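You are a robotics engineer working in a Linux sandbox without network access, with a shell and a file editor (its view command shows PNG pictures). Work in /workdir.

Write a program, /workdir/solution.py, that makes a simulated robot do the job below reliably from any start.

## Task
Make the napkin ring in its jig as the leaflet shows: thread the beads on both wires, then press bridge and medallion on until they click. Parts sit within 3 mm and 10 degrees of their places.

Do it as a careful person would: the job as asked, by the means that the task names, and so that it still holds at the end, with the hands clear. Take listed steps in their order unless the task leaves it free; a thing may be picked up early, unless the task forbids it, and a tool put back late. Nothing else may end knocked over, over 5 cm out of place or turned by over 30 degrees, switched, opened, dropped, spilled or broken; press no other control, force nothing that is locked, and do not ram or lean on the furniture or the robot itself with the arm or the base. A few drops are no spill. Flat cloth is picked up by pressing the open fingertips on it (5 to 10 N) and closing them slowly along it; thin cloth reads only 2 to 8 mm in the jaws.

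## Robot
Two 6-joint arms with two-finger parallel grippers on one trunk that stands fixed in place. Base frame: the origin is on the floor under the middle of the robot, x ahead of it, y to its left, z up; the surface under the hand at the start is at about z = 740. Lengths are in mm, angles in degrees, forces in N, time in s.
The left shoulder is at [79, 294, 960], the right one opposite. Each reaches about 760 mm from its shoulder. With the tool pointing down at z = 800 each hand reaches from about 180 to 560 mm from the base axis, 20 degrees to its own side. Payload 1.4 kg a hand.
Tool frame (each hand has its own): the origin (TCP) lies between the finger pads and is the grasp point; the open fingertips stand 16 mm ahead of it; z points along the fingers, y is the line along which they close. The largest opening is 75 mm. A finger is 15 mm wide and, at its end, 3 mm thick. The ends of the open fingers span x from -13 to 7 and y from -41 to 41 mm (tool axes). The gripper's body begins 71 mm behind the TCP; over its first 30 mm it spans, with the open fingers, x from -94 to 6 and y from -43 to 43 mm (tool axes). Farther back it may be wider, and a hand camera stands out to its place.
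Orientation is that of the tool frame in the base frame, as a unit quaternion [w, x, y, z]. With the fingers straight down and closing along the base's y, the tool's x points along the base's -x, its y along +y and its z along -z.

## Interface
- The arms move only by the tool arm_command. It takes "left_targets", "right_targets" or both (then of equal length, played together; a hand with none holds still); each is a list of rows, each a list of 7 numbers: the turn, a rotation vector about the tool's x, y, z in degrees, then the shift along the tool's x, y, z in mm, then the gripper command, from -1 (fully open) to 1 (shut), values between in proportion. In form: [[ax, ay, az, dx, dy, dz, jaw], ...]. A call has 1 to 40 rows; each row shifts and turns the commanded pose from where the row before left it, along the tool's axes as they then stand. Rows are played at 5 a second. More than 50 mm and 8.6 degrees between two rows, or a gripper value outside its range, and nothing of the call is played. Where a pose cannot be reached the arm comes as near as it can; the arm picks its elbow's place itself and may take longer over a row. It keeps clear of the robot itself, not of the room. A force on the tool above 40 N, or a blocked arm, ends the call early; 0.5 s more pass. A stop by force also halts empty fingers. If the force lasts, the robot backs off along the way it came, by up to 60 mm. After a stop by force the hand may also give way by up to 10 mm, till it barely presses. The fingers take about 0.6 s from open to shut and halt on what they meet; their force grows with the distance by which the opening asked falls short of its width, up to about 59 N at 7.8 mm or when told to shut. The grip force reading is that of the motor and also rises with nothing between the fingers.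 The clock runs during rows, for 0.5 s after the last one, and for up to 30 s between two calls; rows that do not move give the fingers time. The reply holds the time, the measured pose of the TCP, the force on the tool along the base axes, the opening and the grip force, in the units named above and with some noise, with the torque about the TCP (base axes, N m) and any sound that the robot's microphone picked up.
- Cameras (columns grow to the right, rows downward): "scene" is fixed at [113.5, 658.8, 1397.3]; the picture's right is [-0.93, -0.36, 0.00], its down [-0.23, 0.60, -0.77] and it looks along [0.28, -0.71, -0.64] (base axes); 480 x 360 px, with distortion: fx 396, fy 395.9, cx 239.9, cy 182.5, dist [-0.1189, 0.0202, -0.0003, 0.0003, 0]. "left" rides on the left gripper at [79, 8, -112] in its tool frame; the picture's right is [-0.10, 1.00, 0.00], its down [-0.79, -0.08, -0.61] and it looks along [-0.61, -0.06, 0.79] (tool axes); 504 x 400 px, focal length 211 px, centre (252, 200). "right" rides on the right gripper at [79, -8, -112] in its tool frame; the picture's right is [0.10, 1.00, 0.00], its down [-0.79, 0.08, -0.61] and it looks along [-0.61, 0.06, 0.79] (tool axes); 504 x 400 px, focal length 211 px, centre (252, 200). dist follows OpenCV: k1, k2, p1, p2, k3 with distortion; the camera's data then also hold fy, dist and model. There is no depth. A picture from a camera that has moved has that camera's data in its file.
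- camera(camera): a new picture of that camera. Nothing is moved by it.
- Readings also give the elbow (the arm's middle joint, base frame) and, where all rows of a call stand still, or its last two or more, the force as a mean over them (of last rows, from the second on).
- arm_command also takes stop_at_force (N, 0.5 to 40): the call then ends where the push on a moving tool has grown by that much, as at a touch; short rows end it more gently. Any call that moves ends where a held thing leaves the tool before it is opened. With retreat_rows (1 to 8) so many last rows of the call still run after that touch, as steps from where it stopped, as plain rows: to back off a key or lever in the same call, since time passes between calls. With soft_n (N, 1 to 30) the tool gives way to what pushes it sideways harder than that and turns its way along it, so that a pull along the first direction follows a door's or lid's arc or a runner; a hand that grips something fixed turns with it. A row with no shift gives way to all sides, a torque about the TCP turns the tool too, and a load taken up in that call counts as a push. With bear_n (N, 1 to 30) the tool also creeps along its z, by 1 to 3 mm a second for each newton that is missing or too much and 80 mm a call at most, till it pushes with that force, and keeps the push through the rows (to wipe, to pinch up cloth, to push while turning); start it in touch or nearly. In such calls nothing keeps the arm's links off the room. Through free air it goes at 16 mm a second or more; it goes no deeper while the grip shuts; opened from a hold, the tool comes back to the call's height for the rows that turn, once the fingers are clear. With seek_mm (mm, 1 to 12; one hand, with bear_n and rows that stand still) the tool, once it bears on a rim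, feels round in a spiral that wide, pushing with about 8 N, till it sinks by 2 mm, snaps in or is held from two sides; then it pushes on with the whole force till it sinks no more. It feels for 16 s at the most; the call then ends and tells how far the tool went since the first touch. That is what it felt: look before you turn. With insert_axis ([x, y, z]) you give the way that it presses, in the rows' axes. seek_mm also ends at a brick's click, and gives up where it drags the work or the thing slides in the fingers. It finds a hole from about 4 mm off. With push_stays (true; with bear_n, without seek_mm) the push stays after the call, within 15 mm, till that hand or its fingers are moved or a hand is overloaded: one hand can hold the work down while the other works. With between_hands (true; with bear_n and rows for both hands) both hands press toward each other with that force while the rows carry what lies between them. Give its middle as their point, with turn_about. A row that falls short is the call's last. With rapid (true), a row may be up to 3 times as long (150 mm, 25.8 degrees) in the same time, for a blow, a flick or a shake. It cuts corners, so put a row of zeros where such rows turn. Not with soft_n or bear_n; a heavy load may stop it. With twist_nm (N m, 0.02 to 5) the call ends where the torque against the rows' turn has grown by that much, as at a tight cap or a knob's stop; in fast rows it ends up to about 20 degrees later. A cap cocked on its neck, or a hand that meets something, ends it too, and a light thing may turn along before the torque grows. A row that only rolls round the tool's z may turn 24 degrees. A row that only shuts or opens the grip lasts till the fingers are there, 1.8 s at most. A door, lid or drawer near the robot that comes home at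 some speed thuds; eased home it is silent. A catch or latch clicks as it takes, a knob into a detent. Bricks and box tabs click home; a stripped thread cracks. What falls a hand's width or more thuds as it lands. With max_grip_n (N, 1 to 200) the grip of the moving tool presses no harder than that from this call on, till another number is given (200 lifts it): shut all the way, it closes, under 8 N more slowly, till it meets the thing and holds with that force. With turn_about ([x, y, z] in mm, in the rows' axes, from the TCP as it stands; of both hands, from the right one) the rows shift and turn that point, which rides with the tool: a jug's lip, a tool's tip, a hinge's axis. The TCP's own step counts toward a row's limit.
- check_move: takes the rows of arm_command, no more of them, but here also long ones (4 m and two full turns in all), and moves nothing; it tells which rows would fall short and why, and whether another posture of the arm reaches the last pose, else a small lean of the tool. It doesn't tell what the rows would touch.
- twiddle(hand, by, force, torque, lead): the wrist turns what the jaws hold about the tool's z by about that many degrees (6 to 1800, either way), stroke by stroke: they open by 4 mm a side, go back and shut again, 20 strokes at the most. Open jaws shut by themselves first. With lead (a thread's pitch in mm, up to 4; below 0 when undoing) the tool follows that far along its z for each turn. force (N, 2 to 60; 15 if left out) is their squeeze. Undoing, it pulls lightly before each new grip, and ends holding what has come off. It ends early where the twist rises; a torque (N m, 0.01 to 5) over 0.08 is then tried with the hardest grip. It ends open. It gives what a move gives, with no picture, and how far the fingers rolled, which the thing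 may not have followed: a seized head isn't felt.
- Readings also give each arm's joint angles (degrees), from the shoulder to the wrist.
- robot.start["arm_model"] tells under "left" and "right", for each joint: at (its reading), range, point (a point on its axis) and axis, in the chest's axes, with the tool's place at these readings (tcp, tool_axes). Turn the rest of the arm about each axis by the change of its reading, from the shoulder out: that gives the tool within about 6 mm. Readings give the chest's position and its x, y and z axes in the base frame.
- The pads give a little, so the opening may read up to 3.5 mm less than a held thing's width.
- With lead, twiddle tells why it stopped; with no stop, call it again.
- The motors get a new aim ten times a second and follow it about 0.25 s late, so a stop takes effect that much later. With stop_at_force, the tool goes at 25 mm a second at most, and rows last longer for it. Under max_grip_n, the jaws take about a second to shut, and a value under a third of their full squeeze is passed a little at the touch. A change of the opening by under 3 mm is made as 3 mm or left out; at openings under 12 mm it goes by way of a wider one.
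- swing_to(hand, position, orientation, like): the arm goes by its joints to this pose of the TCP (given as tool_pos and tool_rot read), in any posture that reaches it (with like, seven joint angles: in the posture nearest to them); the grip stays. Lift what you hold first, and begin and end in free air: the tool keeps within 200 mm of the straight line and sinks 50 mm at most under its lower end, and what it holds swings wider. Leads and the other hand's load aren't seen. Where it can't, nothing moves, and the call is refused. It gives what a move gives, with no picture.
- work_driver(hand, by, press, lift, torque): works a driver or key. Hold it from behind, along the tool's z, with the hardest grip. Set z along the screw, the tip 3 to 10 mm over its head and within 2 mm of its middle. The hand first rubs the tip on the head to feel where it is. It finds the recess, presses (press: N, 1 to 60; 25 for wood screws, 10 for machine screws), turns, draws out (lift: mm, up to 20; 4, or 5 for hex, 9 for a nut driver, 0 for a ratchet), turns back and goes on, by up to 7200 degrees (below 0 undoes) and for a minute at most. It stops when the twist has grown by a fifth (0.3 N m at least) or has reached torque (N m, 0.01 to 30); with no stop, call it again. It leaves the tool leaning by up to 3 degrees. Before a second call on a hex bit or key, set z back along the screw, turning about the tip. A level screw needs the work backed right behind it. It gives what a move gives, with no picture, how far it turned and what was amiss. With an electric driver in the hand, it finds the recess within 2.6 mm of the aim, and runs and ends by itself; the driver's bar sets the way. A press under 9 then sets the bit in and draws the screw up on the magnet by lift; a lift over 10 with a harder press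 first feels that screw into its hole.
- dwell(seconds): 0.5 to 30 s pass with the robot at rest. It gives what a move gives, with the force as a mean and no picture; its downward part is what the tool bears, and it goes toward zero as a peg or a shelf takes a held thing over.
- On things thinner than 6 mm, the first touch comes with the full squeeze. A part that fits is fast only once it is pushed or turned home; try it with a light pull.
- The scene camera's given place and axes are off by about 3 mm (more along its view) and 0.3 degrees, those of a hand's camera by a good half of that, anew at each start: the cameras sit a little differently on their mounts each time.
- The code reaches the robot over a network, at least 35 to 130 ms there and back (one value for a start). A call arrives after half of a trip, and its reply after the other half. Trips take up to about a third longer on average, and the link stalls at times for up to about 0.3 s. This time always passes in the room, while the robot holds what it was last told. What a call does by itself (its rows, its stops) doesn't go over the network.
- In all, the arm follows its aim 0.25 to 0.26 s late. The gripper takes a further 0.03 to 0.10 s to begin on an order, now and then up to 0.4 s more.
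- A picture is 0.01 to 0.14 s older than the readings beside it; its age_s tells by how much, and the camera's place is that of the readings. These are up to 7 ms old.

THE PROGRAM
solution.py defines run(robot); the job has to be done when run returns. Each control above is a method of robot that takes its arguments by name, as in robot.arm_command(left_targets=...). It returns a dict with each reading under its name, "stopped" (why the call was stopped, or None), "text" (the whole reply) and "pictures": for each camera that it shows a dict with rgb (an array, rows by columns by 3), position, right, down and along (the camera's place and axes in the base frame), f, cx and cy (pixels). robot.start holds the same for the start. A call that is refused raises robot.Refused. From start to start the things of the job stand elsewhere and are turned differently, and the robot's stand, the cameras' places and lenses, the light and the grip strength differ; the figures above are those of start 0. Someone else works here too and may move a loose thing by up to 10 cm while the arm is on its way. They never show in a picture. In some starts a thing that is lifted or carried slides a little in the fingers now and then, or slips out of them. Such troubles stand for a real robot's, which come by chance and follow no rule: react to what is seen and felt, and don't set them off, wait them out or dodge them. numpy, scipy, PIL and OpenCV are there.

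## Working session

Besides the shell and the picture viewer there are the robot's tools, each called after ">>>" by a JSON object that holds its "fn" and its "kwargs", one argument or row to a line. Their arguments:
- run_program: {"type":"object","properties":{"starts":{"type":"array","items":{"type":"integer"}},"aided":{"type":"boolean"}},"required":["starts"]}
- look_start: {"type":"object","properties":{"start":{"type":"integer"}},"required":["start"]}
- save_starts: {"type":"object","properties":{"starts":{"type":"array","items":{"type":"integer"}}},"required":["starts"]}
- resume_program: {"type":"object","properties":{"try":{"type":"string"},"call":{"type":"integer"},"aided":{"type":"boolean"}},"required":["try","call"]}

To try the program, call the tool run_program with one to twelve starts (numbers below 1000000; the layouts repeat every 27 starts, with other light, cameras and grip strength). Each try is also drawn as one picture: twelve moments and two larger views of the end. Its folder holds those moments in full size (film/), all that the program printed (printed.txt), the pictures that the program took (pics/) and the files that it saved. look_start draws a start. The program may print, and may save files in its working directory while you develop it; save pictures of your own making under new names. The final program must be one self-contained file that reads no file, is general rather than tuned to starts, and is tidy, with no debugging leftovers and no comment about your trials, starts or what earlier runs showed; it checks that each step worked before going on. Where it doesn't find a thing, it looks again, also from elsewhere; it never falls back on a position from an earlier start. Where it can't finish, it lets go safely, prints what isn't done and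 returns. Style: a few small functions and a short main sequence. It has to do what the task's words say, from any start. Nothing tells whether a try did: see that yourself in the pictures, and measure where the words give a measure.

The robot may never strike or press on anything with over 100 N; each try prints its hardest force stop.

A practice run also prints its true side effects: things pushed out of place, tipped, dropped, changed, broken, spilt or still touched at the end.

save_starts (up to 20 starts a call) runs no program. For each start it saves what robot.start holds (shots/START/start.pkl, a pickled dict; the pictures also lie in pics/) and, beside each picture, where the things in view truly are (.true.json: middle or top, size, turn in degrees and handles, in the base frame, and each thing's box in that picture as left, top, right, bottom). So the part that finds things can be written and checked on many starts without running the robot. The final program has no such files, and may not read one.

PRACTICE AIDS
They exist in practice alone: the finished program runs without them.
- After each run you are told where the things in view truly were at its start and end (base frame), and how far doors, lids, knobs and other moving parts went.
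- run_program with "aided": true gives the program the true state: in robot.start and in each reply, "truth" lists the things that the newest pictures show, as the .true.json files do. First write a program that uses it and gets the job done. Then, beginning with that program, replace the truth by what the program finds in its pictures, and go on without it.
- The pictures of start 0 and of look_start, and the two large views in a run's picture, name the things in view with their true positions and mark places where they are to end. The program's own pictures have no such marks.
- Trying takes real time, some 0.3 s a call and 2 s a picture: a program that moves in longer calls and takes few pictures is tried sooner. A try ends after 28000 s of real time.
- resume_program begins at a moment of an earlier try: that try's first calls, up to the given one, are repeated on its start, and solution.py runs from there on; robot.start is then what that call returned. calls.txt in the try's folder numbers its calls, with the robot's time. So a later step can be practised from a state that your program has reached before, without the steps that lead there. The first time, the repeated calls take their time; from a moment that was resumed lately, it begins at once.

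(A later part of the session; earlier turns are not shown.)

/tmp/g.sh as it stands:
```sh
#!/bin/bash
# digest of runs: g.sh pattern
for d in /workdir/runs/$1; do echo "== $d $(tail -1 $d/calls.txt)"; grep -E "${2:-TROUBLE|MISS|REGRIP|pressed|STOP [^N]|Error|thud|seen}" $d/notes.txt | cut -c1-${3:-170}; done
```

>>> {"fn": "run_program", "kwargs": {
  "starts": [2,1,6,7,13,14,23,26],
  "aided": true
}}

```text
start 2: the program ran to its end; ended at 1300 s after 1002 calls; force stops 0; side effects: none; picture: runs/022_start2/film.png
truly, at the start (base frame, mm): white bead middle [334.0, 25.0, 747.0], turned 91.0 degrees; white bead middle [348.0, -40.0, 747.0], turned 116.0 degrees; blue bead middle [626.0, -114.0, 747.0], turned -81.0 degrees; blue bead middle [405.0, -126.0, 747.0], turned -38.0 degrees; white bead middle [481.0, 25.0, 747.0], turned 91.0 degrees; white bead middle [442.0, -12.0, 747.0], turned -170.0 degrees; gold bead middle [419.0, 32.0, 747.0], turned -120.0 degrees; gold bead middle [358.0, -97.0, 745.0], turned 142.0 degrees; brass bridge middle [623.0, -62.0, 746.0], turned 27.0 degrees; jar medallion middle [535.0, -189.0, 756.0], turned 104.0 degrees; green bead middle [477.0, 76.0, 757.0], turned 180.0 degrees; brass ring frame middle [525.0, -50.0, 785.0], turned -90.0 degrees; green bead middle [573.0, 124.0, 757.0], turned 180.0 degrees; small roof middle [620.0, 303.0, 762.0], turned -95.0 degrees
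truly, at the end (base frame, mm): white bead middle [525.0, -80.0, 793.0], turned 99.0 degrees; white bead middle [525.0, -80.0, 765.0], turned 84.0 degrees; blue bead middle [525.0, -80.0, 779.0], turned -132.0 degrees; blue bead middle [525.0, -20.0, 779.0], turned -38.0 degrees; white bead middle [525.0, -20.0, 793.0], turned 117.0 degrees; white bead middle [525.0, -21.0, 765.0], turned -169.0 degrees; gold bead middle [526.0, -21.0, 805.0], turned -41.0 degrees; gold bead middle [525.0, -80.0, 805.0], turned 133.0 degrees; brass bridge middle [525.0, -50.0, 820.0], turned 90.0 degrees; jar medallion middle [525.0, -50.0, 828.0], turned -90.0 degrees; drip pan middle [598.0, -415.0, 758.0], turned 180.0 degrees; green bead middle [477.0, 76.0, 757.0], turned 180.0 degrees; small roof middle [620.0, 303.0, 762.0], turned -95.0 degrees; drip pan middle [598.0, -500.0, 758.0], turned 180.0 degrees; green bead middle [573.0, 124.0, 757.0], turned 180.0 degrees; brass ring frame middle [525.0, -50.0, 785.0], turned -90.0 degrees
Trying again: no bridge was found.
Trying again: no bridge was found.

start 1: the program ran to its end; ended at 638 s after 484 calls; force stops 0; side effects: none; picture: runs/022_start1/film.png
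truly, at the start (base frame, mm): white bead middle [572.0, -111.0, 757.0], turned -135.0 degrees; white bead middle [586.0, 157.0, 757.0], turned -117.0 degrees; blue bead middle [516.0, -99.0, 757.0], turned 65.0 degrees; blue bead middle [445.0, 34.0, 747.0], turned 141.0 degrees; white bead middle [430.0, 81.0, 747.0], turned -119.0 degrees; white bead middle [600.0, 106.0, 747.0], turned 70.0 degrees; gold bead middle [349.0, -94.0, 745.0], turned -163.0 degrees; gold bead middle [608.0, -97.0, 755.0], turned 108.0 degrees; brass bridge middle [425.0, 136.0, 746.0], turned -176.0 degrees; jar medallion middle [351.0, -35.0, 746.0], turned -167.0 degrees; brass ring frame middle [525.0, 50.0, 785.0], turned -90.0 degrees; green bead middle [477.0, 176.0, 757.0], turned 180.0 degrees; drip pan middle [598.0, -315.0, 758.0], turned 180.0 degrees; green bead middle [573.0, 224.0, 757.0], turned 180.0 degrees
truly, at the end (base frame, mm): white bead middle [525.0, 20.0, 793.0], turned -117.0 degrees; white bead middle [525.0, 20.0, 765.0], turned -136.0 degrees; blue bead middle [525.0, 19.0, 779.0], turned 83.0 degrees; blue bead middle [525.0, 80.0, 779.0], turned 156.0 degrees; white bead middle [526.0, 80.0, 765.0], turned -119.0 degrees; white bead middle [525.0, 79.0, 793.0], turned 84.0 degrees; gold bead middle [525.0, 20.0, 805.0], turned -174.0 degrees; gold bead middle [525.0, 79.0, 805.0], turned 126.0 degrees; brass bridge middle [525.0, 50.0, 820.0], turned 90.0 degrees; jar medallion middle [525.0, 50.0, 828.0], turned -91.0 degrees; green bead middle [477.0, 176.0, 757.0], turned 180.0 degrees; green bead middle [573.0, 224.0, 757.0], turned 180.0 degrees; drip pan middle [598.0, -315.0, 758.0], turned 180.0 degrees; drip pan middle [598.0, -400.0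, 758.0], turned 180.0 degrees; small roof middle [620.0, 403.0, 762.0], turned -95.0 degrees; drip pan middle [598.0, -485.0, 758.0], turned 180.0 degrees

start 6: the program ran to its end; ended at 641 s after 511 calls; force stops 0; side effects: none; picture: runs/022_start6/film.png
truly, at the start (base frame, mm): white bead middle [460.0, 22.0, 747.0], turned -144.0 degrees; white bead middle [379.0, 46.0, 747.0], turned 47.0 degrees; blue bead middle [376.0, 95.0, 747.0], turned 23.0 degrees; blue bead middle [348.0, 266.0, 747.0], turned 168.0 degrees; white bead middle [326.0, 170.0, 747.0], turned -19.0 degrees; white bead middle [487.0, 165.0, 747.0], turned -173.0 degrees; gold bead middle [412.0, 177.0, 745.0], turned 73.0 degrees; gold bead middle [441.0, 88.0, 745.0], turned -18.0 degrees; brass bridge middle [624.0, 166.0, 746.0], turned -140.0 degrees; jar medallion middle [540.0, -23.0, 756.0], turned -11.0 degrees; green bead middle [477.0, 226.0, 757.0], turned 180.0 degrees; brass ring frame middle [525.0, 100.0, 785.0], turned -90.0 degrees; green bead middle [573.0, 274.0, 757.0], turned 180.0 degrees; drip pan middle [598.0, -435.0, 758.0], turned 180.0 degrees; drip pan middle [598.0, -350.0, 758.0], turned 180.0 degrees; drip pan middle [598.0, -265.0, 758.0], turned 180.0 degrees
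truly, at the end (base frame, mm): white bead middle [526.0, 70.0, 765.0], turned -118.0 degrees; white bead middle [526.0, 129.0, 765.0], turned 69.0 degrees; blue bead middle [525.0, 129.0, 779.0], turned 32.0 degrees; blue bead middle [526.0, 70.0, 779.0], turned 152.0 degrees; white bead middle [526.0, 70.0, 793.0], turned -22.0 degrees; white bead middle [525.0, 129.0, 793.0], turned -150.0 degrees; gold bead middle [525.0, 129.0, 805.0], turned 97.0 degrees; gold bead middle [526.0, 70.0, 805.0], turned -17.0 degrees; brass bridge middle [525.0, 99.0, 820.0], turned 90.0 degrees; jar medallion middle [525.0, 99.0, 828.0], turned -89.0 degrees; green bead middle [477.0, 226.0, 757.0], turned 180.0 degrees; green bead middle [573.0, 274.0, 757.0], turned 180.0 degrees; drip pan middle [598.0, -350.0, 758.0], turned 180.0 degrees; drip pan middle [598.0, -265.0, 758.0], turned 180.0 degrees; drip pan middle [598.0, -435.0, 758.0], turned 180.0 degrees; brass ring frame middle [525.0, 99.0, 785.0], turned -90.0 degrees

start 7: the program ran to its end; ended at 659 s after 460 calls; force stops 0; side effects: none; picture: runs/022_start7/film.png
truly, at the start (base frame, mm): white bead middle [374.0, 44.0, 747.0], turned 40.0 degrees; white bead middle [565.0, 78.0, 747.0], turned -9.0 degrees; blue bead middle [562.0, 160.0, 747.0], turned -175.0 degrees; blue bead middle [410.0, 98.0, 747.0], turned -44.0 degrees; white bead middle [296.0, 98.0, 747.0], turned -178.0 degrees; white bead middle [335.0, 70.0, 747.0], turned 149.0 degrees; gold bead middle [351.0, 175.0, 745.0], turned -105.0 degrees; gold bead middle [343.0, 114.0, 745.0], turned -179.0 degrees; brass bridge middle [612.0, -49.0, 746.0], turned -98.0 degrees; jar medallion middle [495.0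, -39.0, 756.0], turned -18.0 degrees; green bead middle [427.0, 226.0, 757.0], turned 180.0 degrees; green bead middle [523.0, 274.0, 757.0], turned 180.0 degrees; brass ring frame middle [475.0, 100.0, 785.0], turned -90.0 degrees; small roof middle [570.0, 453.0, 762.0], turned -95.0 degrees; drip pan middle [548.0, -265.0, 758.0], turned 180.0 degrees; upper storey middle [685.0, 464.0, 765.0], turned -98.0 degrees
truly, at the end (base frame, mm): white bead middle [475.0, 130.0, 793.0], turned 60.0 degrees; white bead middle [476.0, 129.0, 765.0], turned -6.0 degrees; blue bead middle [475.0, 70.0, 779.0], turned 177.0 degrees; blue bead middle [475.0, 130.0, 779.0], turned 23.0 degrees; white bead middle [475.0, 70.0, 793.0], turned -166.0 degrees; white bead middle [475.0, 70.0, 765.0], turned 161.0 degrees; gold bead middle [475.0, 70.0, 805.0], turned -114.0 degrees; gold bead middle [475.0, 130.0, 805.0], turned -168.0 degrees; brass bridge middle [475.0, 100.0, 820.0], turned 90.0 degrees; jar medallion middle [475.0, 100.0, 828.0], turned -89.0 degrees; green bead middle [427.0, 226.0, 757.0], turned 180.0 degrees; green bead middle [523.0, 274.0, 757.0], turned 180.0 degrees; drip pan middle [548.0, -350.0, 758.0], turned 180.0 degrees; drip pan middle [548.0, -265.0, 758.0], turned 180.0 degrees; drip pan middle [548.0, -435.0, 758.0], turned 180.0 degrees; brass ring frame middle [475.0, 100.0, 785.0], turned -90.0 degrees

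start 13: the program ran to its end; ended at 986 s after 685 calls; force stops 0; side effects: none; picture: runs/022_start13/film.png
truly, at the start (base frame, mm): white bead middle [397.0, 38.0, 747.0], turned -63.0 degrees; white bead middle [411.0, -32.0, 747.0], turned -134.0 degrees; blue bead middle [489.0, -217.0, 757.0], turned 96.0 degrees; blue bead middle [336.0, -75.0, 747.0], turned -142.0 degrees; white bead middle [543.0, -85.0, 747.0], turned -81.0 degrees; white bead middle [591.0, -102.0, 747.0], turned -87.0 degrees; gold bead middle [468.0, -169.0, 755.0], turned -100.0 degrees; gold bead middle [535.0, -135.0, 747.0], turned 139.0 degrees; brass bridge middle [356.0, -235.0, 748.0], turned 77.0 degrees; jar medallion middle [306.0, 63.0, 746.0], turned -96.0 degrees; small roof middle [570.0, 303.0, 762.0], turned -95.0 degrees; large roof middle [590.0, 475.0, 767.0], turned -86.0 degrees; brass ring frame middle [475.0, -50.0, 785.0], turned -90.0 degrees; drip pan middle [548.0, -415.0, 758.0], turned 180.0 degrees; green bead middle [427.0, 76.0, 757.0], turned 180.0 degrees; green bead middle [523.0, 124.0, 757.0], turned 180.0 degrees
truly, at the end (base frame, mm): white bead middle [475.0, -80.0, 793.0], turned -5.0 degrees; white bead middle [475.0, -20.0, 793.0], turned -133.0 degrees; blue bead middle [475.0, -79.0, 779.0], turned 110.0 degrees; blue bead middle [475.0, -20.0, 779.0], turned -152.0 degrees; white bead middle [475.0, -20.0, 765.0], turned -43.0 degrees; white bead middle [474.0, -80.0, 765.0], turned -82.0 degrees; gold bead middle [475.0, -20.0, 805.0], turned -82.0 degrees; gold bead middle [475.0, -80.0, 805.0], turned 22.0 degrees; brass bridge middle [610.0, -62.0, 746.0], turned 158.0 degrees; jar medallion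 middle [306.0, 63.0, 746.0], turned -96.0 degrees; green bead middle [523.0, 124.0, 757.0], turned 180.0 degrees; green bead middle [427.0, 76.0, 757.0], turned 180.0 degrees; brass ring frame middle [475.0, -50.0, 785.0], turned -90.0 degrees; leaflet middle [757.0, -12.0, 873.0], turned -81.0 degrees; small roof middle [570.0, 303.0, 762.0], turned -95.0 degrees; drip pan middle [548.0, -415.0, 758.0], turned 180.0 degrees
Trying again: the bridge is not in the fingers as it should be.
Trying again: the bridge is not in the fingers as it should be.
Trying again: the bridge is not in the fingers as it should be.
Trying again: the bridge is not in the fingers as it should be.
Trying again: no bridge was found.
Traceback (most recent call last):
  File "solution.py", line 1457, in run
    try: main(Proxy(robot))
         ~~~~^^^^^^^^^^^^^^
  File "solution.py", line 1428, in main
    build_in(bench, part)
    ~~~~~~~~^^^^^^^^^^^^^
  File "solution.py", line 1419, in build_in
    raise Trouble(f"the {part.kind} could not be put on")
<run_path>.Trouble: the bridge could not be put on

start 14: the program ran to its end; ended at 627 s after 486 calls; force stops 0; side effects: none; picture: runs/022_start14/film.png
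truly, at the start (base frame, mm): white bead middle [513.0, -25.0, 747.0], turned -113.0 degrees; white bead middle [321.0, 226.0, 747.0], turned 7.0 degrees; blue bead middle [539.0, 83.0, 747.0], turned 14.0 degrees; blue bead middle [308.0, 121.0, 747.0], turned 42.0 degrees; white bead middle [600.0, 101.0, 747.0], turned -49.0 degrees; white bead middle [554.0, 44.0, 747.0], turned 36.0 degrees; gold bead middle [349.0, 143.0, 745.0], turned -98.0 degrees; gold bead middle [424.0, 71.0, 745.0], turned 10.0 degrees; brass bridge middle [374.0, -81.0, 746.0], turned 69.0 degrees; jar medallion middle [332.0, 41.0, 746.0], turned -45.0 degrees; green bead middle [427.0, 176.0, 757.0], turned -180.0 degrees; brass ring frame middle [475.0, 50.0, 785.0], turned -90.0 degrees; green bead middle [523.0, 224.0, 757.0], turned -180.0 degrees; drip pan middle [548.0, -315.0, 758.0], turned -180.0 degrees; candle cup middle [632.0, -315.0, 770.0], turned -180.0 degrees; drip pan middle [548.0, -400.0, 758.0], turned -180.0 degrees
truly, at the end (base frame, mm): white bead middle [475.0, 79.0, 793.0], turned -153.0 degrees; white bead middle [476.0, 21.0, 793.0], turned -28.0 degrees; blue bead middle [476.0, 21.0, 779.0], turned -19.0 degrees; blue bead middle [475.0, 80.0, 779.0], turned 51.0 degrees; white bead middle [475.0, 21.0, 765.0], turned -62.0 degrees; white bead middle [475.0, 79.0, 765.0], turned 62.0 degrees; gold bead middle [475.0, 80.0, 805.0], turned -6.0 degrees; gold bead middle [476.0, 21.0, 805.0], turned -19.0 degrees; brass bridge middle [475.0, 50.0, 820.0], turned 90.0 degrees; jar medallion middle [475.0, 50.0, 828.0], turned -90.0 degrees; green bead middle [523.0, 224.0, 757.0], turned -180.0 degrees; drip pan middle [548.0, -315.0, 758.0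], turned -180.0 degrees; drip pan middle [548.0, -400.0, 758.0], turned -180.0 degrees; small roof middle [570.0, 403.0, 762.0], turned -95.0 degrees; drip pan middle [548.0, -485.0, 758.0], turned -180.0 degrees; candle cup middle [632.0, -315.0, 770.0], turned -180.0 degrees

start 23: the program ran to its end; ended at 591 s after 442 calls; force stops 0; side effects: none; picture: runs/022_start23/film.png
truly, at the start (base frame, mm): white bead middle [598.0, -35.0, 747.0], turned 53.0 degrees; white bead middle [313.0, 9.0, 747.0], turned -106.0 degrees; blue bead middle [501.0, -129.0, 747.0], turned -122.0 degrees; blue bead middle [542.0, -123.0, 747.0], turned 115.0 degrees; white bead middle [529.0, -11.0, 747.0], turned 61.0 degrees; white bead middle [385.0, -12.0, 747.0], turned 175.0 degrees; gold bead middle [383.0, -70.0, 745.0], turned 83.0 degrees; gold bead middle [603.0, -152.0, 745.0], turned -41.0 degrees; brass bridge middle [343.0, 91.0, 746.0], turned -93.0 degrees; jar medallion middle [296.0, -124.0, 746.0], turned 82.0 degrees; brass ring frame middle [475.0, -50.0, 785.0], turned -90.0 degrees; green bead middle [427.0, 76.0, 757.0], turned 180.0 degrees; drip pan middle [548.0, -415.0, 758.0], turned 180.0 degrees; green bead middle [523.0, 124.0, 757.0], turned 180.0 degrees; candle cup middle [632.0, -415.0, 770.0], turned 180.0 degrees; drip pan middle [548.0, -500.0, 758.0], turned 180.0 degrees
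truly, at the end (base frame, mm): white bead middle [475.0, -20.0, 793.0], turned 52.0 degrees; white bead middle [475.0, -80.0, 793.0], turned -129.0 degrees; blue bead middle [475.0, -20.0, 779.0], turned -172.0 degrees; blue bead middle [475.0, -79.0, 779.0], turned 126.0 degrees; white bead middle [475.0, -80.0, 765.0], turned 71.0 degrees; white bead middle [475.0, -20.0, 765.0], turned 177.0 degrees; gold bead middle [475.0, -80.0, 805.0], turned 73.0 degrees; gold bead middle [475.0, -20.0, 805.0], turned 0.0 degrees; brass bridge middle [475.0, -50.0, 820.0], turned 90.0 degrees; jar medallion middle [475.0, -50.0, 828.0], turned -90.0 degrees; drip pan middle [548.0, -415.0, 758.0], turned 180.0 degrees; small roof middle [570.0, 303.0, 762.0], turned -95.0 degrees; green bead middle [427.0, 76.0, 757.0], turned 180.0 degrees; drip pan middle [548.0, -500.0, 758.0], turned 180.0 degrees; green bead middle [523.0, 124.0, 757.0], turned 180.0 degrees; large roof middle [590.0, 475.0, 767.0], turned -86.0 degrees

start 26: the program ran to its end; ended at 699 s after 525 calls; force stops 0; side effects: none; picture: runs/022_start26/film.png
truly, at the start (base frame, mm): white bead middle [477.0, 70.0, 747.0], turned 22.0 degrees; white bead middle [391.0, 74.0, 747.0], turned -27.0 degrees; blue bead middle [343.0, 11.0, 747.0], turned 130.0 degrees; blue bead middle [415.0, -34.0, 747.0], turned -61.0 degrees; white bead middle [579.0, -88.0, 747.0], turned 152.0 degrees; white bead middle [301.0, 4.0, 747.0], turned -95.0 degrees; gold bead middle [532.0, -109.0, 755.0], turned 88.0 degrees; gold bead middle [405.0, 18.0, 745.0], turned -3.0 degrees; brass bridge middle [400.0, -176.0, 756.0], turned -70.0 degrees; jar medallion middle [576.0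, -7.0, 746.0], turned -44.0 degrees; brass ring frame middle [475.0, 0.0, 785.0], turned -90.0 degrees; drip pan middle [548.0, -365.0, 758.0], turned -180.0 degrees; small roof middle [570.0, 353.0, 762.0], turned -95.0 degrees; drip pan middle [548.0, -450.0, 758.0], turned -180.0 degrees; large roof middle [590.0, 525.0, 767.0], turned -86.0 degrees; candle cup middle [632.0, -365.0, 770.0], turned -180.0 degrees
truly, at the end (base frame, mm): white bead middle [475.0, -30.0, 793.0], turned 73.0 degrees; white bead middle [474.0, -29.0, 765.0], turned -26.0 degrees; blue bead middle [475.0, -29.0, 779.0], turned 108.0 degrees; blue bead middle [475.0, 30.0, 779.0], turned -31.0 degrees; white bead middle [475.0, 30.0, 765.0], turned 172.0 degrees; white bead middle [475.0, 30.0, 793.0], turned -109.0 degrees; gold bead middle [475.0, 30.0, 805.0], turned 109.0 degrees; gold bead middle [475.0, -30.0, 805.0], turned -42.0 degrees; brass bridge middle [475.0, 0.0, 820.0], turned 90.0 degrees; jar medallion middle [475.0, 0.0, 828.0], turned -89.0 degrees; green bead middle [427.0, 126.0, 757.0], turned -180.0 degrees; drip pan middle [548.0, -365.0, 758.0], turned -180.0 degrees; green bead middle [523.0, 174.0, 757.0], turned -180.0 degrees; small roof middle [570.0, 353.0, 762.0], turned -95.0 degrees; drip pan middle [548.0, -450.0, 758.0], turned -180.0 degrees; drip pan middle [548.0, -535.0, 758.0], turned -180.0 degrees
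```

```bash
cd /workdir; /tmp/g.sh '022*' 'TROUBLE|MISS|REGRIP|pressed|STOP [^N]|Error|thud|NOT ON' 130; echo; awk '/STATE built8/{f=1} f' runs/022_start13/notes.txt | grep -v steer | cut -c1-260 | head -50
```

```text
== /workdir/runs/022_start1 484 638.2 s arm_command
[262/330] REGRIP 4.2 left w9.0 pad[-14.    0.   12.3] pick z[ 0.09  0.01 -1.  ] y[-0.07  1.   -0.  ] q[-25  43  98  32  -5 -28] | 
[346/435] pressed 1 of 1 32 [2.0, -0.8, 11.2] 0.26022362041118186
[379/474] pressed 2 of 2 1 [2.7, -2.0, 4.5] 0.6440225303191056
== /workdir/runs/022_start13 685 986.2 s camera
[227/282] REGRIP 1.4 right w15.0 pad[ 1.  0. 12.] pick z[-0.03  0.54 -0.84] y[-1.   -0.05 -0.  ] q[ 12  64  60  54 -33 -78] | put 
[285/353] TROUBLE the bridge is not in the fingers as it should be
[299/371] NOT ON
[321/405] TROUBLE the bridge is not in the fingers as it should be
[332/420] NOT ON
[352/452] TROUBLE the bridge is not in the fingers as it should be
[363/467] NOT ON
[383/499] TROUBLE the bridge is not in the fingers as it should be
[394/514] NOT ON
[440/598] TROUBLE no bridge was found
[443/604] NOT ON
[489/667] NOT ON
== /workdir/runs/022_start14 486 626.7 s arm_command
[269/331] MISS 0 0
[356/443] pressed 1 of 1 63 [0.3, -1.5, 26.7] -0.0897745601835993
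[383/476] pressed 2 of 2 0 [3.0, -2.5, 6.4] 0.43070785502673914
== /workdir/runs/022_start2 1002 1299.6 s arm_command
[198/257] REGRIP 1.1 left w15.0 pad[ 2.5  0.  12. ] pick z[ 0.   -0.57 -0.82] y[ 1. -0.  0.] q[-30  41 104  14  30  53] | put [-17
[292/386] REGRIP 1.2 right w15.5 pad[ 2.5 -3.3 12.7] pick z[ 0.58  0.28 -0.77] y[-0.44  0.9  -0.  ] q[23 68 56 19 -2 -5] | put [-1
[431/572] pressed 0 of 1 79 [-0.2, 0.4, 24.0] -1.1365135035106704
[439/584] NOT ON
[475/652] TROUBLE no bridge was found
[559/765] pressed 0 of 1 79 [1.9, 6.2, 26.6] -0.8601405611728694
[567/777] NOT ON
[603/845] TROUBLE no bridge was found
[686/957] pressed 1 of 1 79 [-0.8, 6.7, 27.8] -0.3831324774359075
[715/992] pressed 2 of 2 0 [6.9, 0.8, 4.9] -0.4091535991562978
== /workdir/runs/022_start23 442 591.2 s arm_command
[309/382] pressed 1 of 1 27 [1.0, -0.6, 18.2] -0.41734404397602987
[350/432] pressed 2 of 2 11 [-3.8, -3.0, 16.8] 1.0468787819910403
== /workdir/runs/022_start26 525 699.3 s arm_command
[229/285] MISS 0 0
[248/308] REGRIP 3.5 right w9.0 pad[14.   0.  12.3] pick z[-0.03  0.08 -1.  ] y[0.94 0.35 0.  ] q[  9  38 107  35  -6  78] | put [
[352/441] pressed 1 of 1 54 [0.9, 0.2, 26.7] -0.5236384059327577
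[406/515] pressed 2 of 2 13 [-2.3, 1.0, 6.1] 2.0532816554253657
== /workdir/runs/022_start6 511 640.5 s arm_command
[244/302] REGRIP 6.5 left w15.5 pad[ 2.6 -3.2 13.8] pick z[ 0.34  0.13 -0.93] y[-0.63  0.77 -0.12] q[-14  74  36  50 -13 -52] | pu
[355/441] pressed 1 of 1 50 [-2.6, 1.2, 23.0] 0.4704792870342658
[404/501] pressed 2 of 2 15 [0.1, 2.1, 17.1] 0.4451062007560438
== /workdir/runs/022_start7 460 659.2 s arm_command
[243/311] REGRIP 8.9 right w15.5 pad[-3.7  3.2 13.8] pick z[ 0.16  0.41 -0.9 ] y[ 0.99 -0.12  0.12] q[ 15  82  30  54 -21 112] | p
[322/410] pressed 1 of 1 27 [0.6, -0.6, 25.5] -0.4819161561645444
[355/450] pressed 2 of 2 5 [1.0, -0.3, 9.2] 1.6420644302801577

[276/340] STATE built8
[276/340] BUILT gold ERR [1.  0.  0.5] tilt 180 yaw 23
[278/344] inspected bridge [-119.37 -183.15    4.98] [0. 0. 1.] ERR [-0.4  1.8 -0. ] tilt 0 yaw 77
[278/344] plan 1.7 right w9.0 pad[ 2.5  0.  12.7] pick z[ 0.08  0.33 -0.94] y[-0.97  0.23  0.  ] q[  9  27 128  21 -19 -65] | put [ 0.  0. 77.] z[ 0.    0.34 -0.94] y[-1.  0.  0.] q[ 28  52  63  58 -18 -59]
[280/347] pregrasp 0.56 [ 0.42 -1.02 -0.62] ERR [ 0.1  0.8 -0.6] tilt 0 yaw 77
[285/353] grasp [ 0.14 -0.05  0.22] 11.3 [-0.3, 0.7, 4.1]
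[285/353] TROUBLE the bridge is not in the fingers as it should be
[291/360] opened [ 0.23  4.35 -0.31]
[295/364] backed [ -1.64 -11.16 -18.09]
[297/367]    seen 0.0 [ 0.  0. 77.] ERR [117. 186.  72.] tilt 0 yaw 78 [([475.0, -50.0, 785.0], -90.0, 0)]
[298/369]    seen 0.0 [ 0.  0. 77.] ERR [117. 186.  72.] tilt 0 yaw 78 [([475.0, -50.0, 785.0], -90.0, 0)]
[299/371]    seen 0.0 [ 0.  0. 77.] ERR [117. 186.  72.] tilt 0 yaw 78 [([475.0, -50.0, 785.0], -90.0, 0)]
[299/371] NOT ON
[308/388] parts [('medallion', array([-169.,  113.,   12.])), ('bridge', array([-117., -187.,    5.])), ('green', array([-48., 126.,  17.])), ('green', array([ 48., 175.,  17.]))] [ -0.15 195.35]
[311/393] inspected bridge [-117.32 -186.87    5.  ] [0. 0. 1.] ERR [-0.3 -0.9  0. ] tilt 0 yaw 78
[311/393] plan 1.7 right w9.0 pad[ 2.5  0.  12.7] pick z[ 0.08  0.33 -0.94] y[-0.97  0.23  0.  ] q[  9  27 127  21 -19 -66] | put [ 0.  0. 77.] z[ 0.    0.34 -0.94] y[-1.  0.  0.] q[ 28  52  63  58 -18 -59]
[313/396] pregrasp 0.48 [0.28 0.51 0.25] ERR [-0.  -0.4  0.3] tilt 0 yaw 78
[321/405] grasp [-0.4  -0.15  0.2 ] 11.3 [0.6, 0.0, 0.3]
[321/405] TROUBLE the bridge is not in the fingers as it should be
[327/412] opened [0.16 0.1  0.37]
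[328/413] backed [  0.01  -0.2  -20.3 ]
[330/416]    seen 0.0 [ 0.  0. 77.] ERR [116. 186.  72.] tilt 0 yaw 78 [([475.0, -50.0, 785.0], -90.0, 0)]
[331/418]    seen 0.0 [ 0.  0. 77.] ERR [116. 186.  72.] tilt 0 yaw 78 [([475.0, -50.0, 785.0], -90.0, 0)]
[332/420]    seen 0.0 [ 0.  0. 77.] ERR [116. 186.  72.] tilt 0 yaw 78 [([475.0, -50.0, 785.0], -90.0, 0)]
[332/420] NOT ON
[341/437] parts [('medallion', array([-169.,  113.,   12.])), ('bridge', array([-116., -186.,    5.])), ('green', array([-48., 126.,  17.])), ('green', array([ 48., 175.,  17.]))] [ -0.15 195.5 ]
[344/442] inspected bridge [-116.67 -186.22    4.95] [ 0. -0.  1.] ERR [-0.7 -0.2 -0.1] tilt 0 yaw 78
[344/442] plan 1.7 right w9.0 pad[ 2.5  0.  12.7] pick z[ 0.07  0.33 -0.94] y[-0.98  0.22  0.  ] q[  9  27 127  22 -19 -67] | put [ 0.  0. 77.] z[ 0.    0.34 -0.94] y[-1.  0.  0.] q[ 28  52  63  58 -18 -59]
[346/445] pregrasp 0.51 [ 0.12 -0.17 -0.21] ERR [-0.6 -0.4 -0.3] tilt 0 yaw 78
[352/452] grasp [0.52 0.47 0.52] 11.3 [-0.3, -0.2, 3.5]
[352/452] TROUBLE the bridge is not in the fingers as it should be
[358/459] opened [ 0.01 -0.12 -0.22]
[359/460] backed [ -0.21   0.51 -18.38]
[361/463]    seen 0.0 [ 0.  0. 77.] ERR [116. 187.  72.] tilt 0 yaw 78 [([475.0, -50.0, 785.0], -90.0, 0)]
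[362/465]    seen 0.0 [ 0.  0. 77.] ERR [116. 187.  72.] tilt 0 yaw 78 [([475.0, -50.0, 785.0], -90.0, 0)]
[363/467]    seen 0.0 [ 0.  0. 77.] ERR [116. 187.  72.] tilt 0 yaw 78 [([475.0, -50.0, 785.0], -90.0, 0)]
[363/467] NOT ON
[373/485] parts [('medallion', array([-169.,  113.,   12.])), ('bridge', array([-117., -186.,    5.])), ('green', array([-48., 127.,  17.])), ('green', array([ 48., 175.,  17.]))] [ -0.15 195.43]
[376/490] inspected bridge [-116.75 -186.04    4.97] [ 0. -0.  1.] ERR [-0.8  1.  -0. ] tilt 0 yaw 78
[376/490] plan 1.7 right w9.0 pad[ 2.5  0.  12.7] pick z[ 0.07  0.33 -0.94] y[-0.98  0.21  0.  ] q[  9  27 127  22 -19 -67] | put [ 0.  0. 77.] z[ 0.    0.34 -0.94] y[-1.  0.  0.] q[ 28  52  63  58 -18 -59]
[378/493] pregrasp 0.44 [-0.23 -0.87 -0.71] ERR [-1.   0.1 -0.7] tilt 0 yaw 78
[383/499] grasp [0.78 0.08 0.33] 11.3 [1.0, 0.6, 1.6]
[383/499] TROUBLE the bridge is not in the fingers as it should be
[389/506] opened [-0.58 -2.61  0.43]
[390/507] backed [  0.     2.45 -20.12]
[392/510]    seen 0.0 [ 0.  0. 77.] ERR [117. 187.  72.] tilt 0 yaw 78 [([475.0, -50.0, 785.0], -90.0, 0)]
[393/512]    seen 0.0 [ 0.  0. 77.] ERR [117. 187.  72.] tilt 0 yaw 78 [([475.0, -50.0, 785.0], -90.0, 0)]
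[394/514]    seen 0.0 [ 0.  0. 77.] ERR [117. 187.  72.] tilt 0 yaw 78 [([475.0, -50.0, 785.0], -90.0, 0)]
[394/514] NOT ON
[404/532] parts [('medallion', array([-169.,  113.,   12.])), ('bridge', array([-117., -186.,    5.])), ('green', array([-48., 126.,  17.])), ('green', array([ 48., 175.,  17.]))] [ -0.15 195.5 ]
```

```bash
cd /workdir; for d in runs/02[12]*; do echo $d; awk '/STATE built8/{f=1} /STATE built9/{f=0} f' $d/notes.txt | grep -E "plan |REGRIP|grasp " | cut -c1-75 | head -6; done; ls runs/022_start13/pics | sed -n 60,75p; cat dev/view.py | head -30
```

```text
runs/021_start0
[298/374] plan 3.8 right w15.5 pad[-1.   3.2 12. ] pick z[-0.01 -0.   -1.  
[301/378] pregrasp 0.64 [0.05 1.32 0.33] ERR [0.4 0.6 0.4] tilt 90 yaw 130
[310/388] grasp [ 0.18 -0.23  0.03] 15.4 [0.8, 0.5, 0.6]
runs/021_start2
[289/384] REGRIP 0.8 right w15.5 pad[ 2.5  3.2 12. ] pick z[ 0.56  0.3  -0.
[291/387] pregrasp 0.79 [-1.22  1.14 -0.72] ERR [-0.7  1.2 -0.3] tilt 90 ya
[296/393] grasp [ 0.03  0.07 -0.62] 15.2 [-1.7, -0.5, 0.7]
[307/407] plan 2.5 right w15.5 pad[-3.5  3.2 10.2] pick z[-0.03 -0.02 -1.  
[309/410] pregrasp 0.75 [-0.48 -0.3  -0.29] ERR [-1.  -0.3  0.8] tilt 90 ya
[315/417] grasp [0.76 1.02 0.14] 15.2 [-1.8, -1.6, 3.7]
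runs/021_start3
[257/323] plan 3.0 right w15.5 pad[-1.   3.2 11.2] pick z[ 0.12  0.16 -0.98
[260/327] pregrasp 0.65 [0.43 0.83 0.45] ERR [-0.4  0.1  1.2] tilt 90 yaw 4
[265/333] grasp [-0.07 -0.98 -0.44] 15.2 [1.5, 3.5, 1.2]
runs/021_start5
[252/312] plan 4.1 left w15.5 pad[-3.5 -3.2 10.2] pick z[-0.01 -0.02 -1.  ]
[254/315] pregrasp 0.69 [ 0.8  -0.08  0.1 ] ERR [0.1 0.1 0.7] tilt 90 yaw -
[260/322] grasp [ 0.09 -0.65  0.07] 15.3 [-0.7, 0.8, 1.6]
runs/022_start1
[262/330] REGRIP 4.2 left w9.0 pad[-14.    0.   12.3] pick z[ 0.09  0.01 -1
[264/333] pregrasp 0.59 [ 0.31 -0.08  0.1 ] ERR [ 0.2  0.  -0. ] tilt 90 ya
[269/339] grasp [-0.33  0.72  0.06] 9.2 [-1.8, 1.7, 1.7]
[280/353] plan 4.4 left w15.5 pad[-3.5 -3.2 12. ] pick z[ 0.08 -0.04 -1.  ]
[282/356] pregrasp 0.61 [ 0.08  0.51 -0.26] ERR [ 0.1  0.4 -0.4] tilt 90 ya
[287/362] grasp [-0.83 -0.47  0.47] 15.3 [1.2, -0.3, 2.6]
runs/022_start13
[278/344] plan 1.7 right w9.0 pad[ 2.5  0.  12.7] pick z[ 0.08  0.33 -0.94]
[280/347] pregrasp 0.56 [ 0.42 -1.02 -0.62] ERR [ 0.1  0.8 -0.6] tilt 0 yaw
[285/353] grasp [ 0.14 -0.05  0.22] 11.3 [-0.3, 0.7, 4.1]
[311/393] plan 1.7 right w9.0 pad[ 2.5  0.  12.7] pick z[ 0.08  0.33 -0.94]
[313/396] pregrasp 0.48 [0.28 0.51 0.25] ERR [-0.  -0.4  0.3] tilt 0 yaw 78
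[321/405] grasp [-0.4  -0.15  0.2 ] 11.3 [0.6, 0.0, 0.3]
runs/022_start14
[240/298] plan 7.0 right w9.0 pad[-10.5   0.   13.8] pick z[ 0.03  0.08 -1.
[242/301] pregrasp 0.41 [ 0.22 -0.13 -0.16] ERR [-0.4 -1.1 -0.3] tilt 90 ya
[250/310] grasp [0.15 0.21 0.31] 9.2 [-0.2, -0.7, 0.6]
runs/022_start2
[292/386] REGRIP 1.2 right w15.5 pad[ 2.5 -3.3 12.7] pick z[ 0.58  0.28 -0.
[294/389] pregrasp 0.56 [-1.57  1.48 -0.75] ERR [-1.7  6.9 -0.8] tilt 90 ya
[300/396] grasp [0.79 0.28 0.31] 15.2 [1.4, 0.6, 1.8]
[322/431] plan 2.7 left w15.5 pad[-1.  -3.2 11.2] pick z[-0.06 -0.06 -1.  ]
[324/434] pregrasp 0.58 [ 0.63  0.36 -0.37] ERR [ 1.1  0.8 -0.4] tilt 90 ya
[329/440] grasp [-0.04  0.3  -0.58] 15.2 [1.7, -0.3, 2.1]
runs/022_start23
[243/301] plan 11.2 left w15.5 pad[ 2.5  3.2 12. ] pick z[-0.01 -0.17 -0.98
[245/304] pregrasp 0.81 [ 0.19  0.33 -0.24] ERR [-0.1  1.7 -0.3] tilt 90 ya
[253/313] grasp [0.03 0.31 0.22] 15.1 [-0.2, 0.7, 3.1]
runs/022_start26
[248/308] REGRIP 3.5 right w9.0 pad[14.   0.  12.3] pick z[-0.03  0.08 -1. 
[250/311] pregrasp 0.65 [-0.28  0.28 -0.24] ERR [ 0.2 -0.5 -0.2] tilt 90 ya
[255/317] grasp [0.34 0.31 0.26] 9.3 [-1.0, 0.1, 3.9]
[266/331] plan 3.0 right w15.5 pad[-3.5  3.2 11.2] pick z[-0. -0. -1.] y[-0
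[268/334] pregrasp 0.7 [0.22 0.8  0.02] ERR [ 0.3 -0.3 -0. ] tilt 90 yaw 15
[273/340] grasp [0.03 0.16 0.16] 15.2 [-1.4, -0.8, 3.2]
runs/022_start6
[244/302] REGRIP 6.5 left w15.5 pad[ 2.6 -3.2 13.8] pick z[ 0.34  0.13 -0.9
[246/305] pregrasp 0.66 [0.23 0.05 0.14] ERR [ 0.9 -0.3  0.1] tilt 90 yaw -
[258/318] grasp [-0.35  0.2  -0.43] 15.3 [4.3, -0.7, 1.2]
[268/331] plan 3.9 left w15.5 pad[-3.5 -3.2 13.1] pick z[-0.06 -0.1  -0.99]
[270/334] pregrasp 0.66 [ 0.19  0.32 -0.06] ERR [ 0.1 -1.  -0.1] tilt 90 ya
[276/341] grasp [-0.4  0.   0.1] 15.5 [0.8, 0.0, 2.9]
runs/022_start7
[243/311] REGRIP 8.9 right w15.5 pad[-3.7  3.2 13.8] pick z[ 0.16  0.41 -0.
[246/315] pregrasp 0.81 [ 0.17  0.5  -0.17] ERR [-0.2 -0.7 -0.3] tilt 90 ya
[254/324] grasp [-0.12  0.15 -0.58] 15.1 [5.3, 0.7, 0.5]
[264/337] plan 2.5 right w15.5 pad[-1.   3.2 11.2] pick z[ 0.08 -0.04 -1.  
[266/340] pregrasp 0.68 [0.44 0.14 0.15] ERR [-0.  -0.   0.1] tilt 90 yaw -
[271/346] grasp [-0.18  0.31 -0.08] 15.1 [-1.1, -1.3, 3.6]
156_right.png
158_right.json
158_right.png
162_right.json
162_right.png
167_right.json
167_right.png
172_right.json
172_right.png
189_right.json
189_right.png
191_right.json
191_right.png
194_right.json
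194_right.png
197_right.json
import sys
from PIL import Image, ImageDraw
# usage: view.py out scale cols [crop x0,y0,x1,y1 (after rotation) or -] files...
out,scale,cols,crop=sys.argv[1],float(sys.argv[2]),int(sys.argv[3]),sys.argv[4]
ims=[]
for f in sys.argv[5:]:
    im=Image.open(f).convert('RGB')
    if 'scene' not in f and 'film' not in f: im=im.rotate(180)
    if crop!='-': im=im.crop([int(v) for v in crop.split(',')])
    im=im.resize((int(im.width*scale),int(im.height*scale)),Image.BICUBIC)
    ImageDraw.Draw(im).text((3,3),f.split('/')[-1],fill=(255,255,0))
    ims.append(im)
w=max(i.width for i in ims);h=max(i.height for i in ims)
W=Image.new('RGB',(w*min(cols,len(ims)),h*((len(ims)+cols-1)//cols)))
for k,i in enumerate(ims): W.paste(i,(w*(k%cols),h*(k//cols)))
W.save(out)
```

```bash
cd /workdir; ls runs/022_start13/pics | grep png | awk -F_ '$1>338 && $1<365'; python dev/view.py v/a.png 3 2 130,60,380,260 $(ls runs/022_start13/pics/*.png | awk -F/ '{split($4,a,"_"); if (a[1]>=341 && a[1]<=353) print}')
```

```text
350_right.png
352_right.png
356_right.png
363_right.png
```

View /workdir/v/a.png

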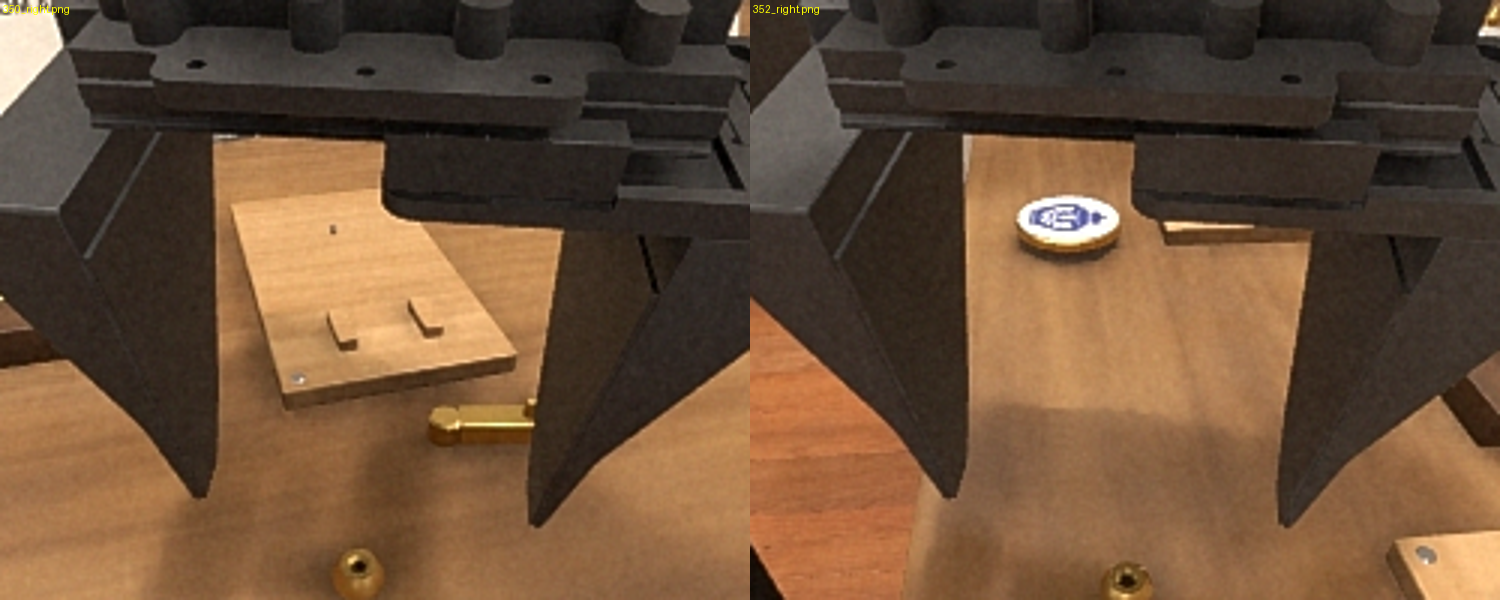

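```bash
cd /workdir; cat > /tmp/pic.sh <<'E'
#!/bin/bash
# pic.sh run from to : names of the from-th .. to-th camera pictures (b-a in the notes' [a/b])
ls /workdir/runs/$1/pics/*.png | grep -v '/000_' | awk -F/ '{split($NF,a,"_"); print a[1]+0, $0}' | sort -n | sed -n "$2,$3p" | cut -d' ' -f2
E
chmod +x /tmp/pic.sh; python dev/view.py v/a.png 3 2 130,100,380,300 $(/tmp/pic.sh 022_start13 65 68)
```

```text
(no output)
```

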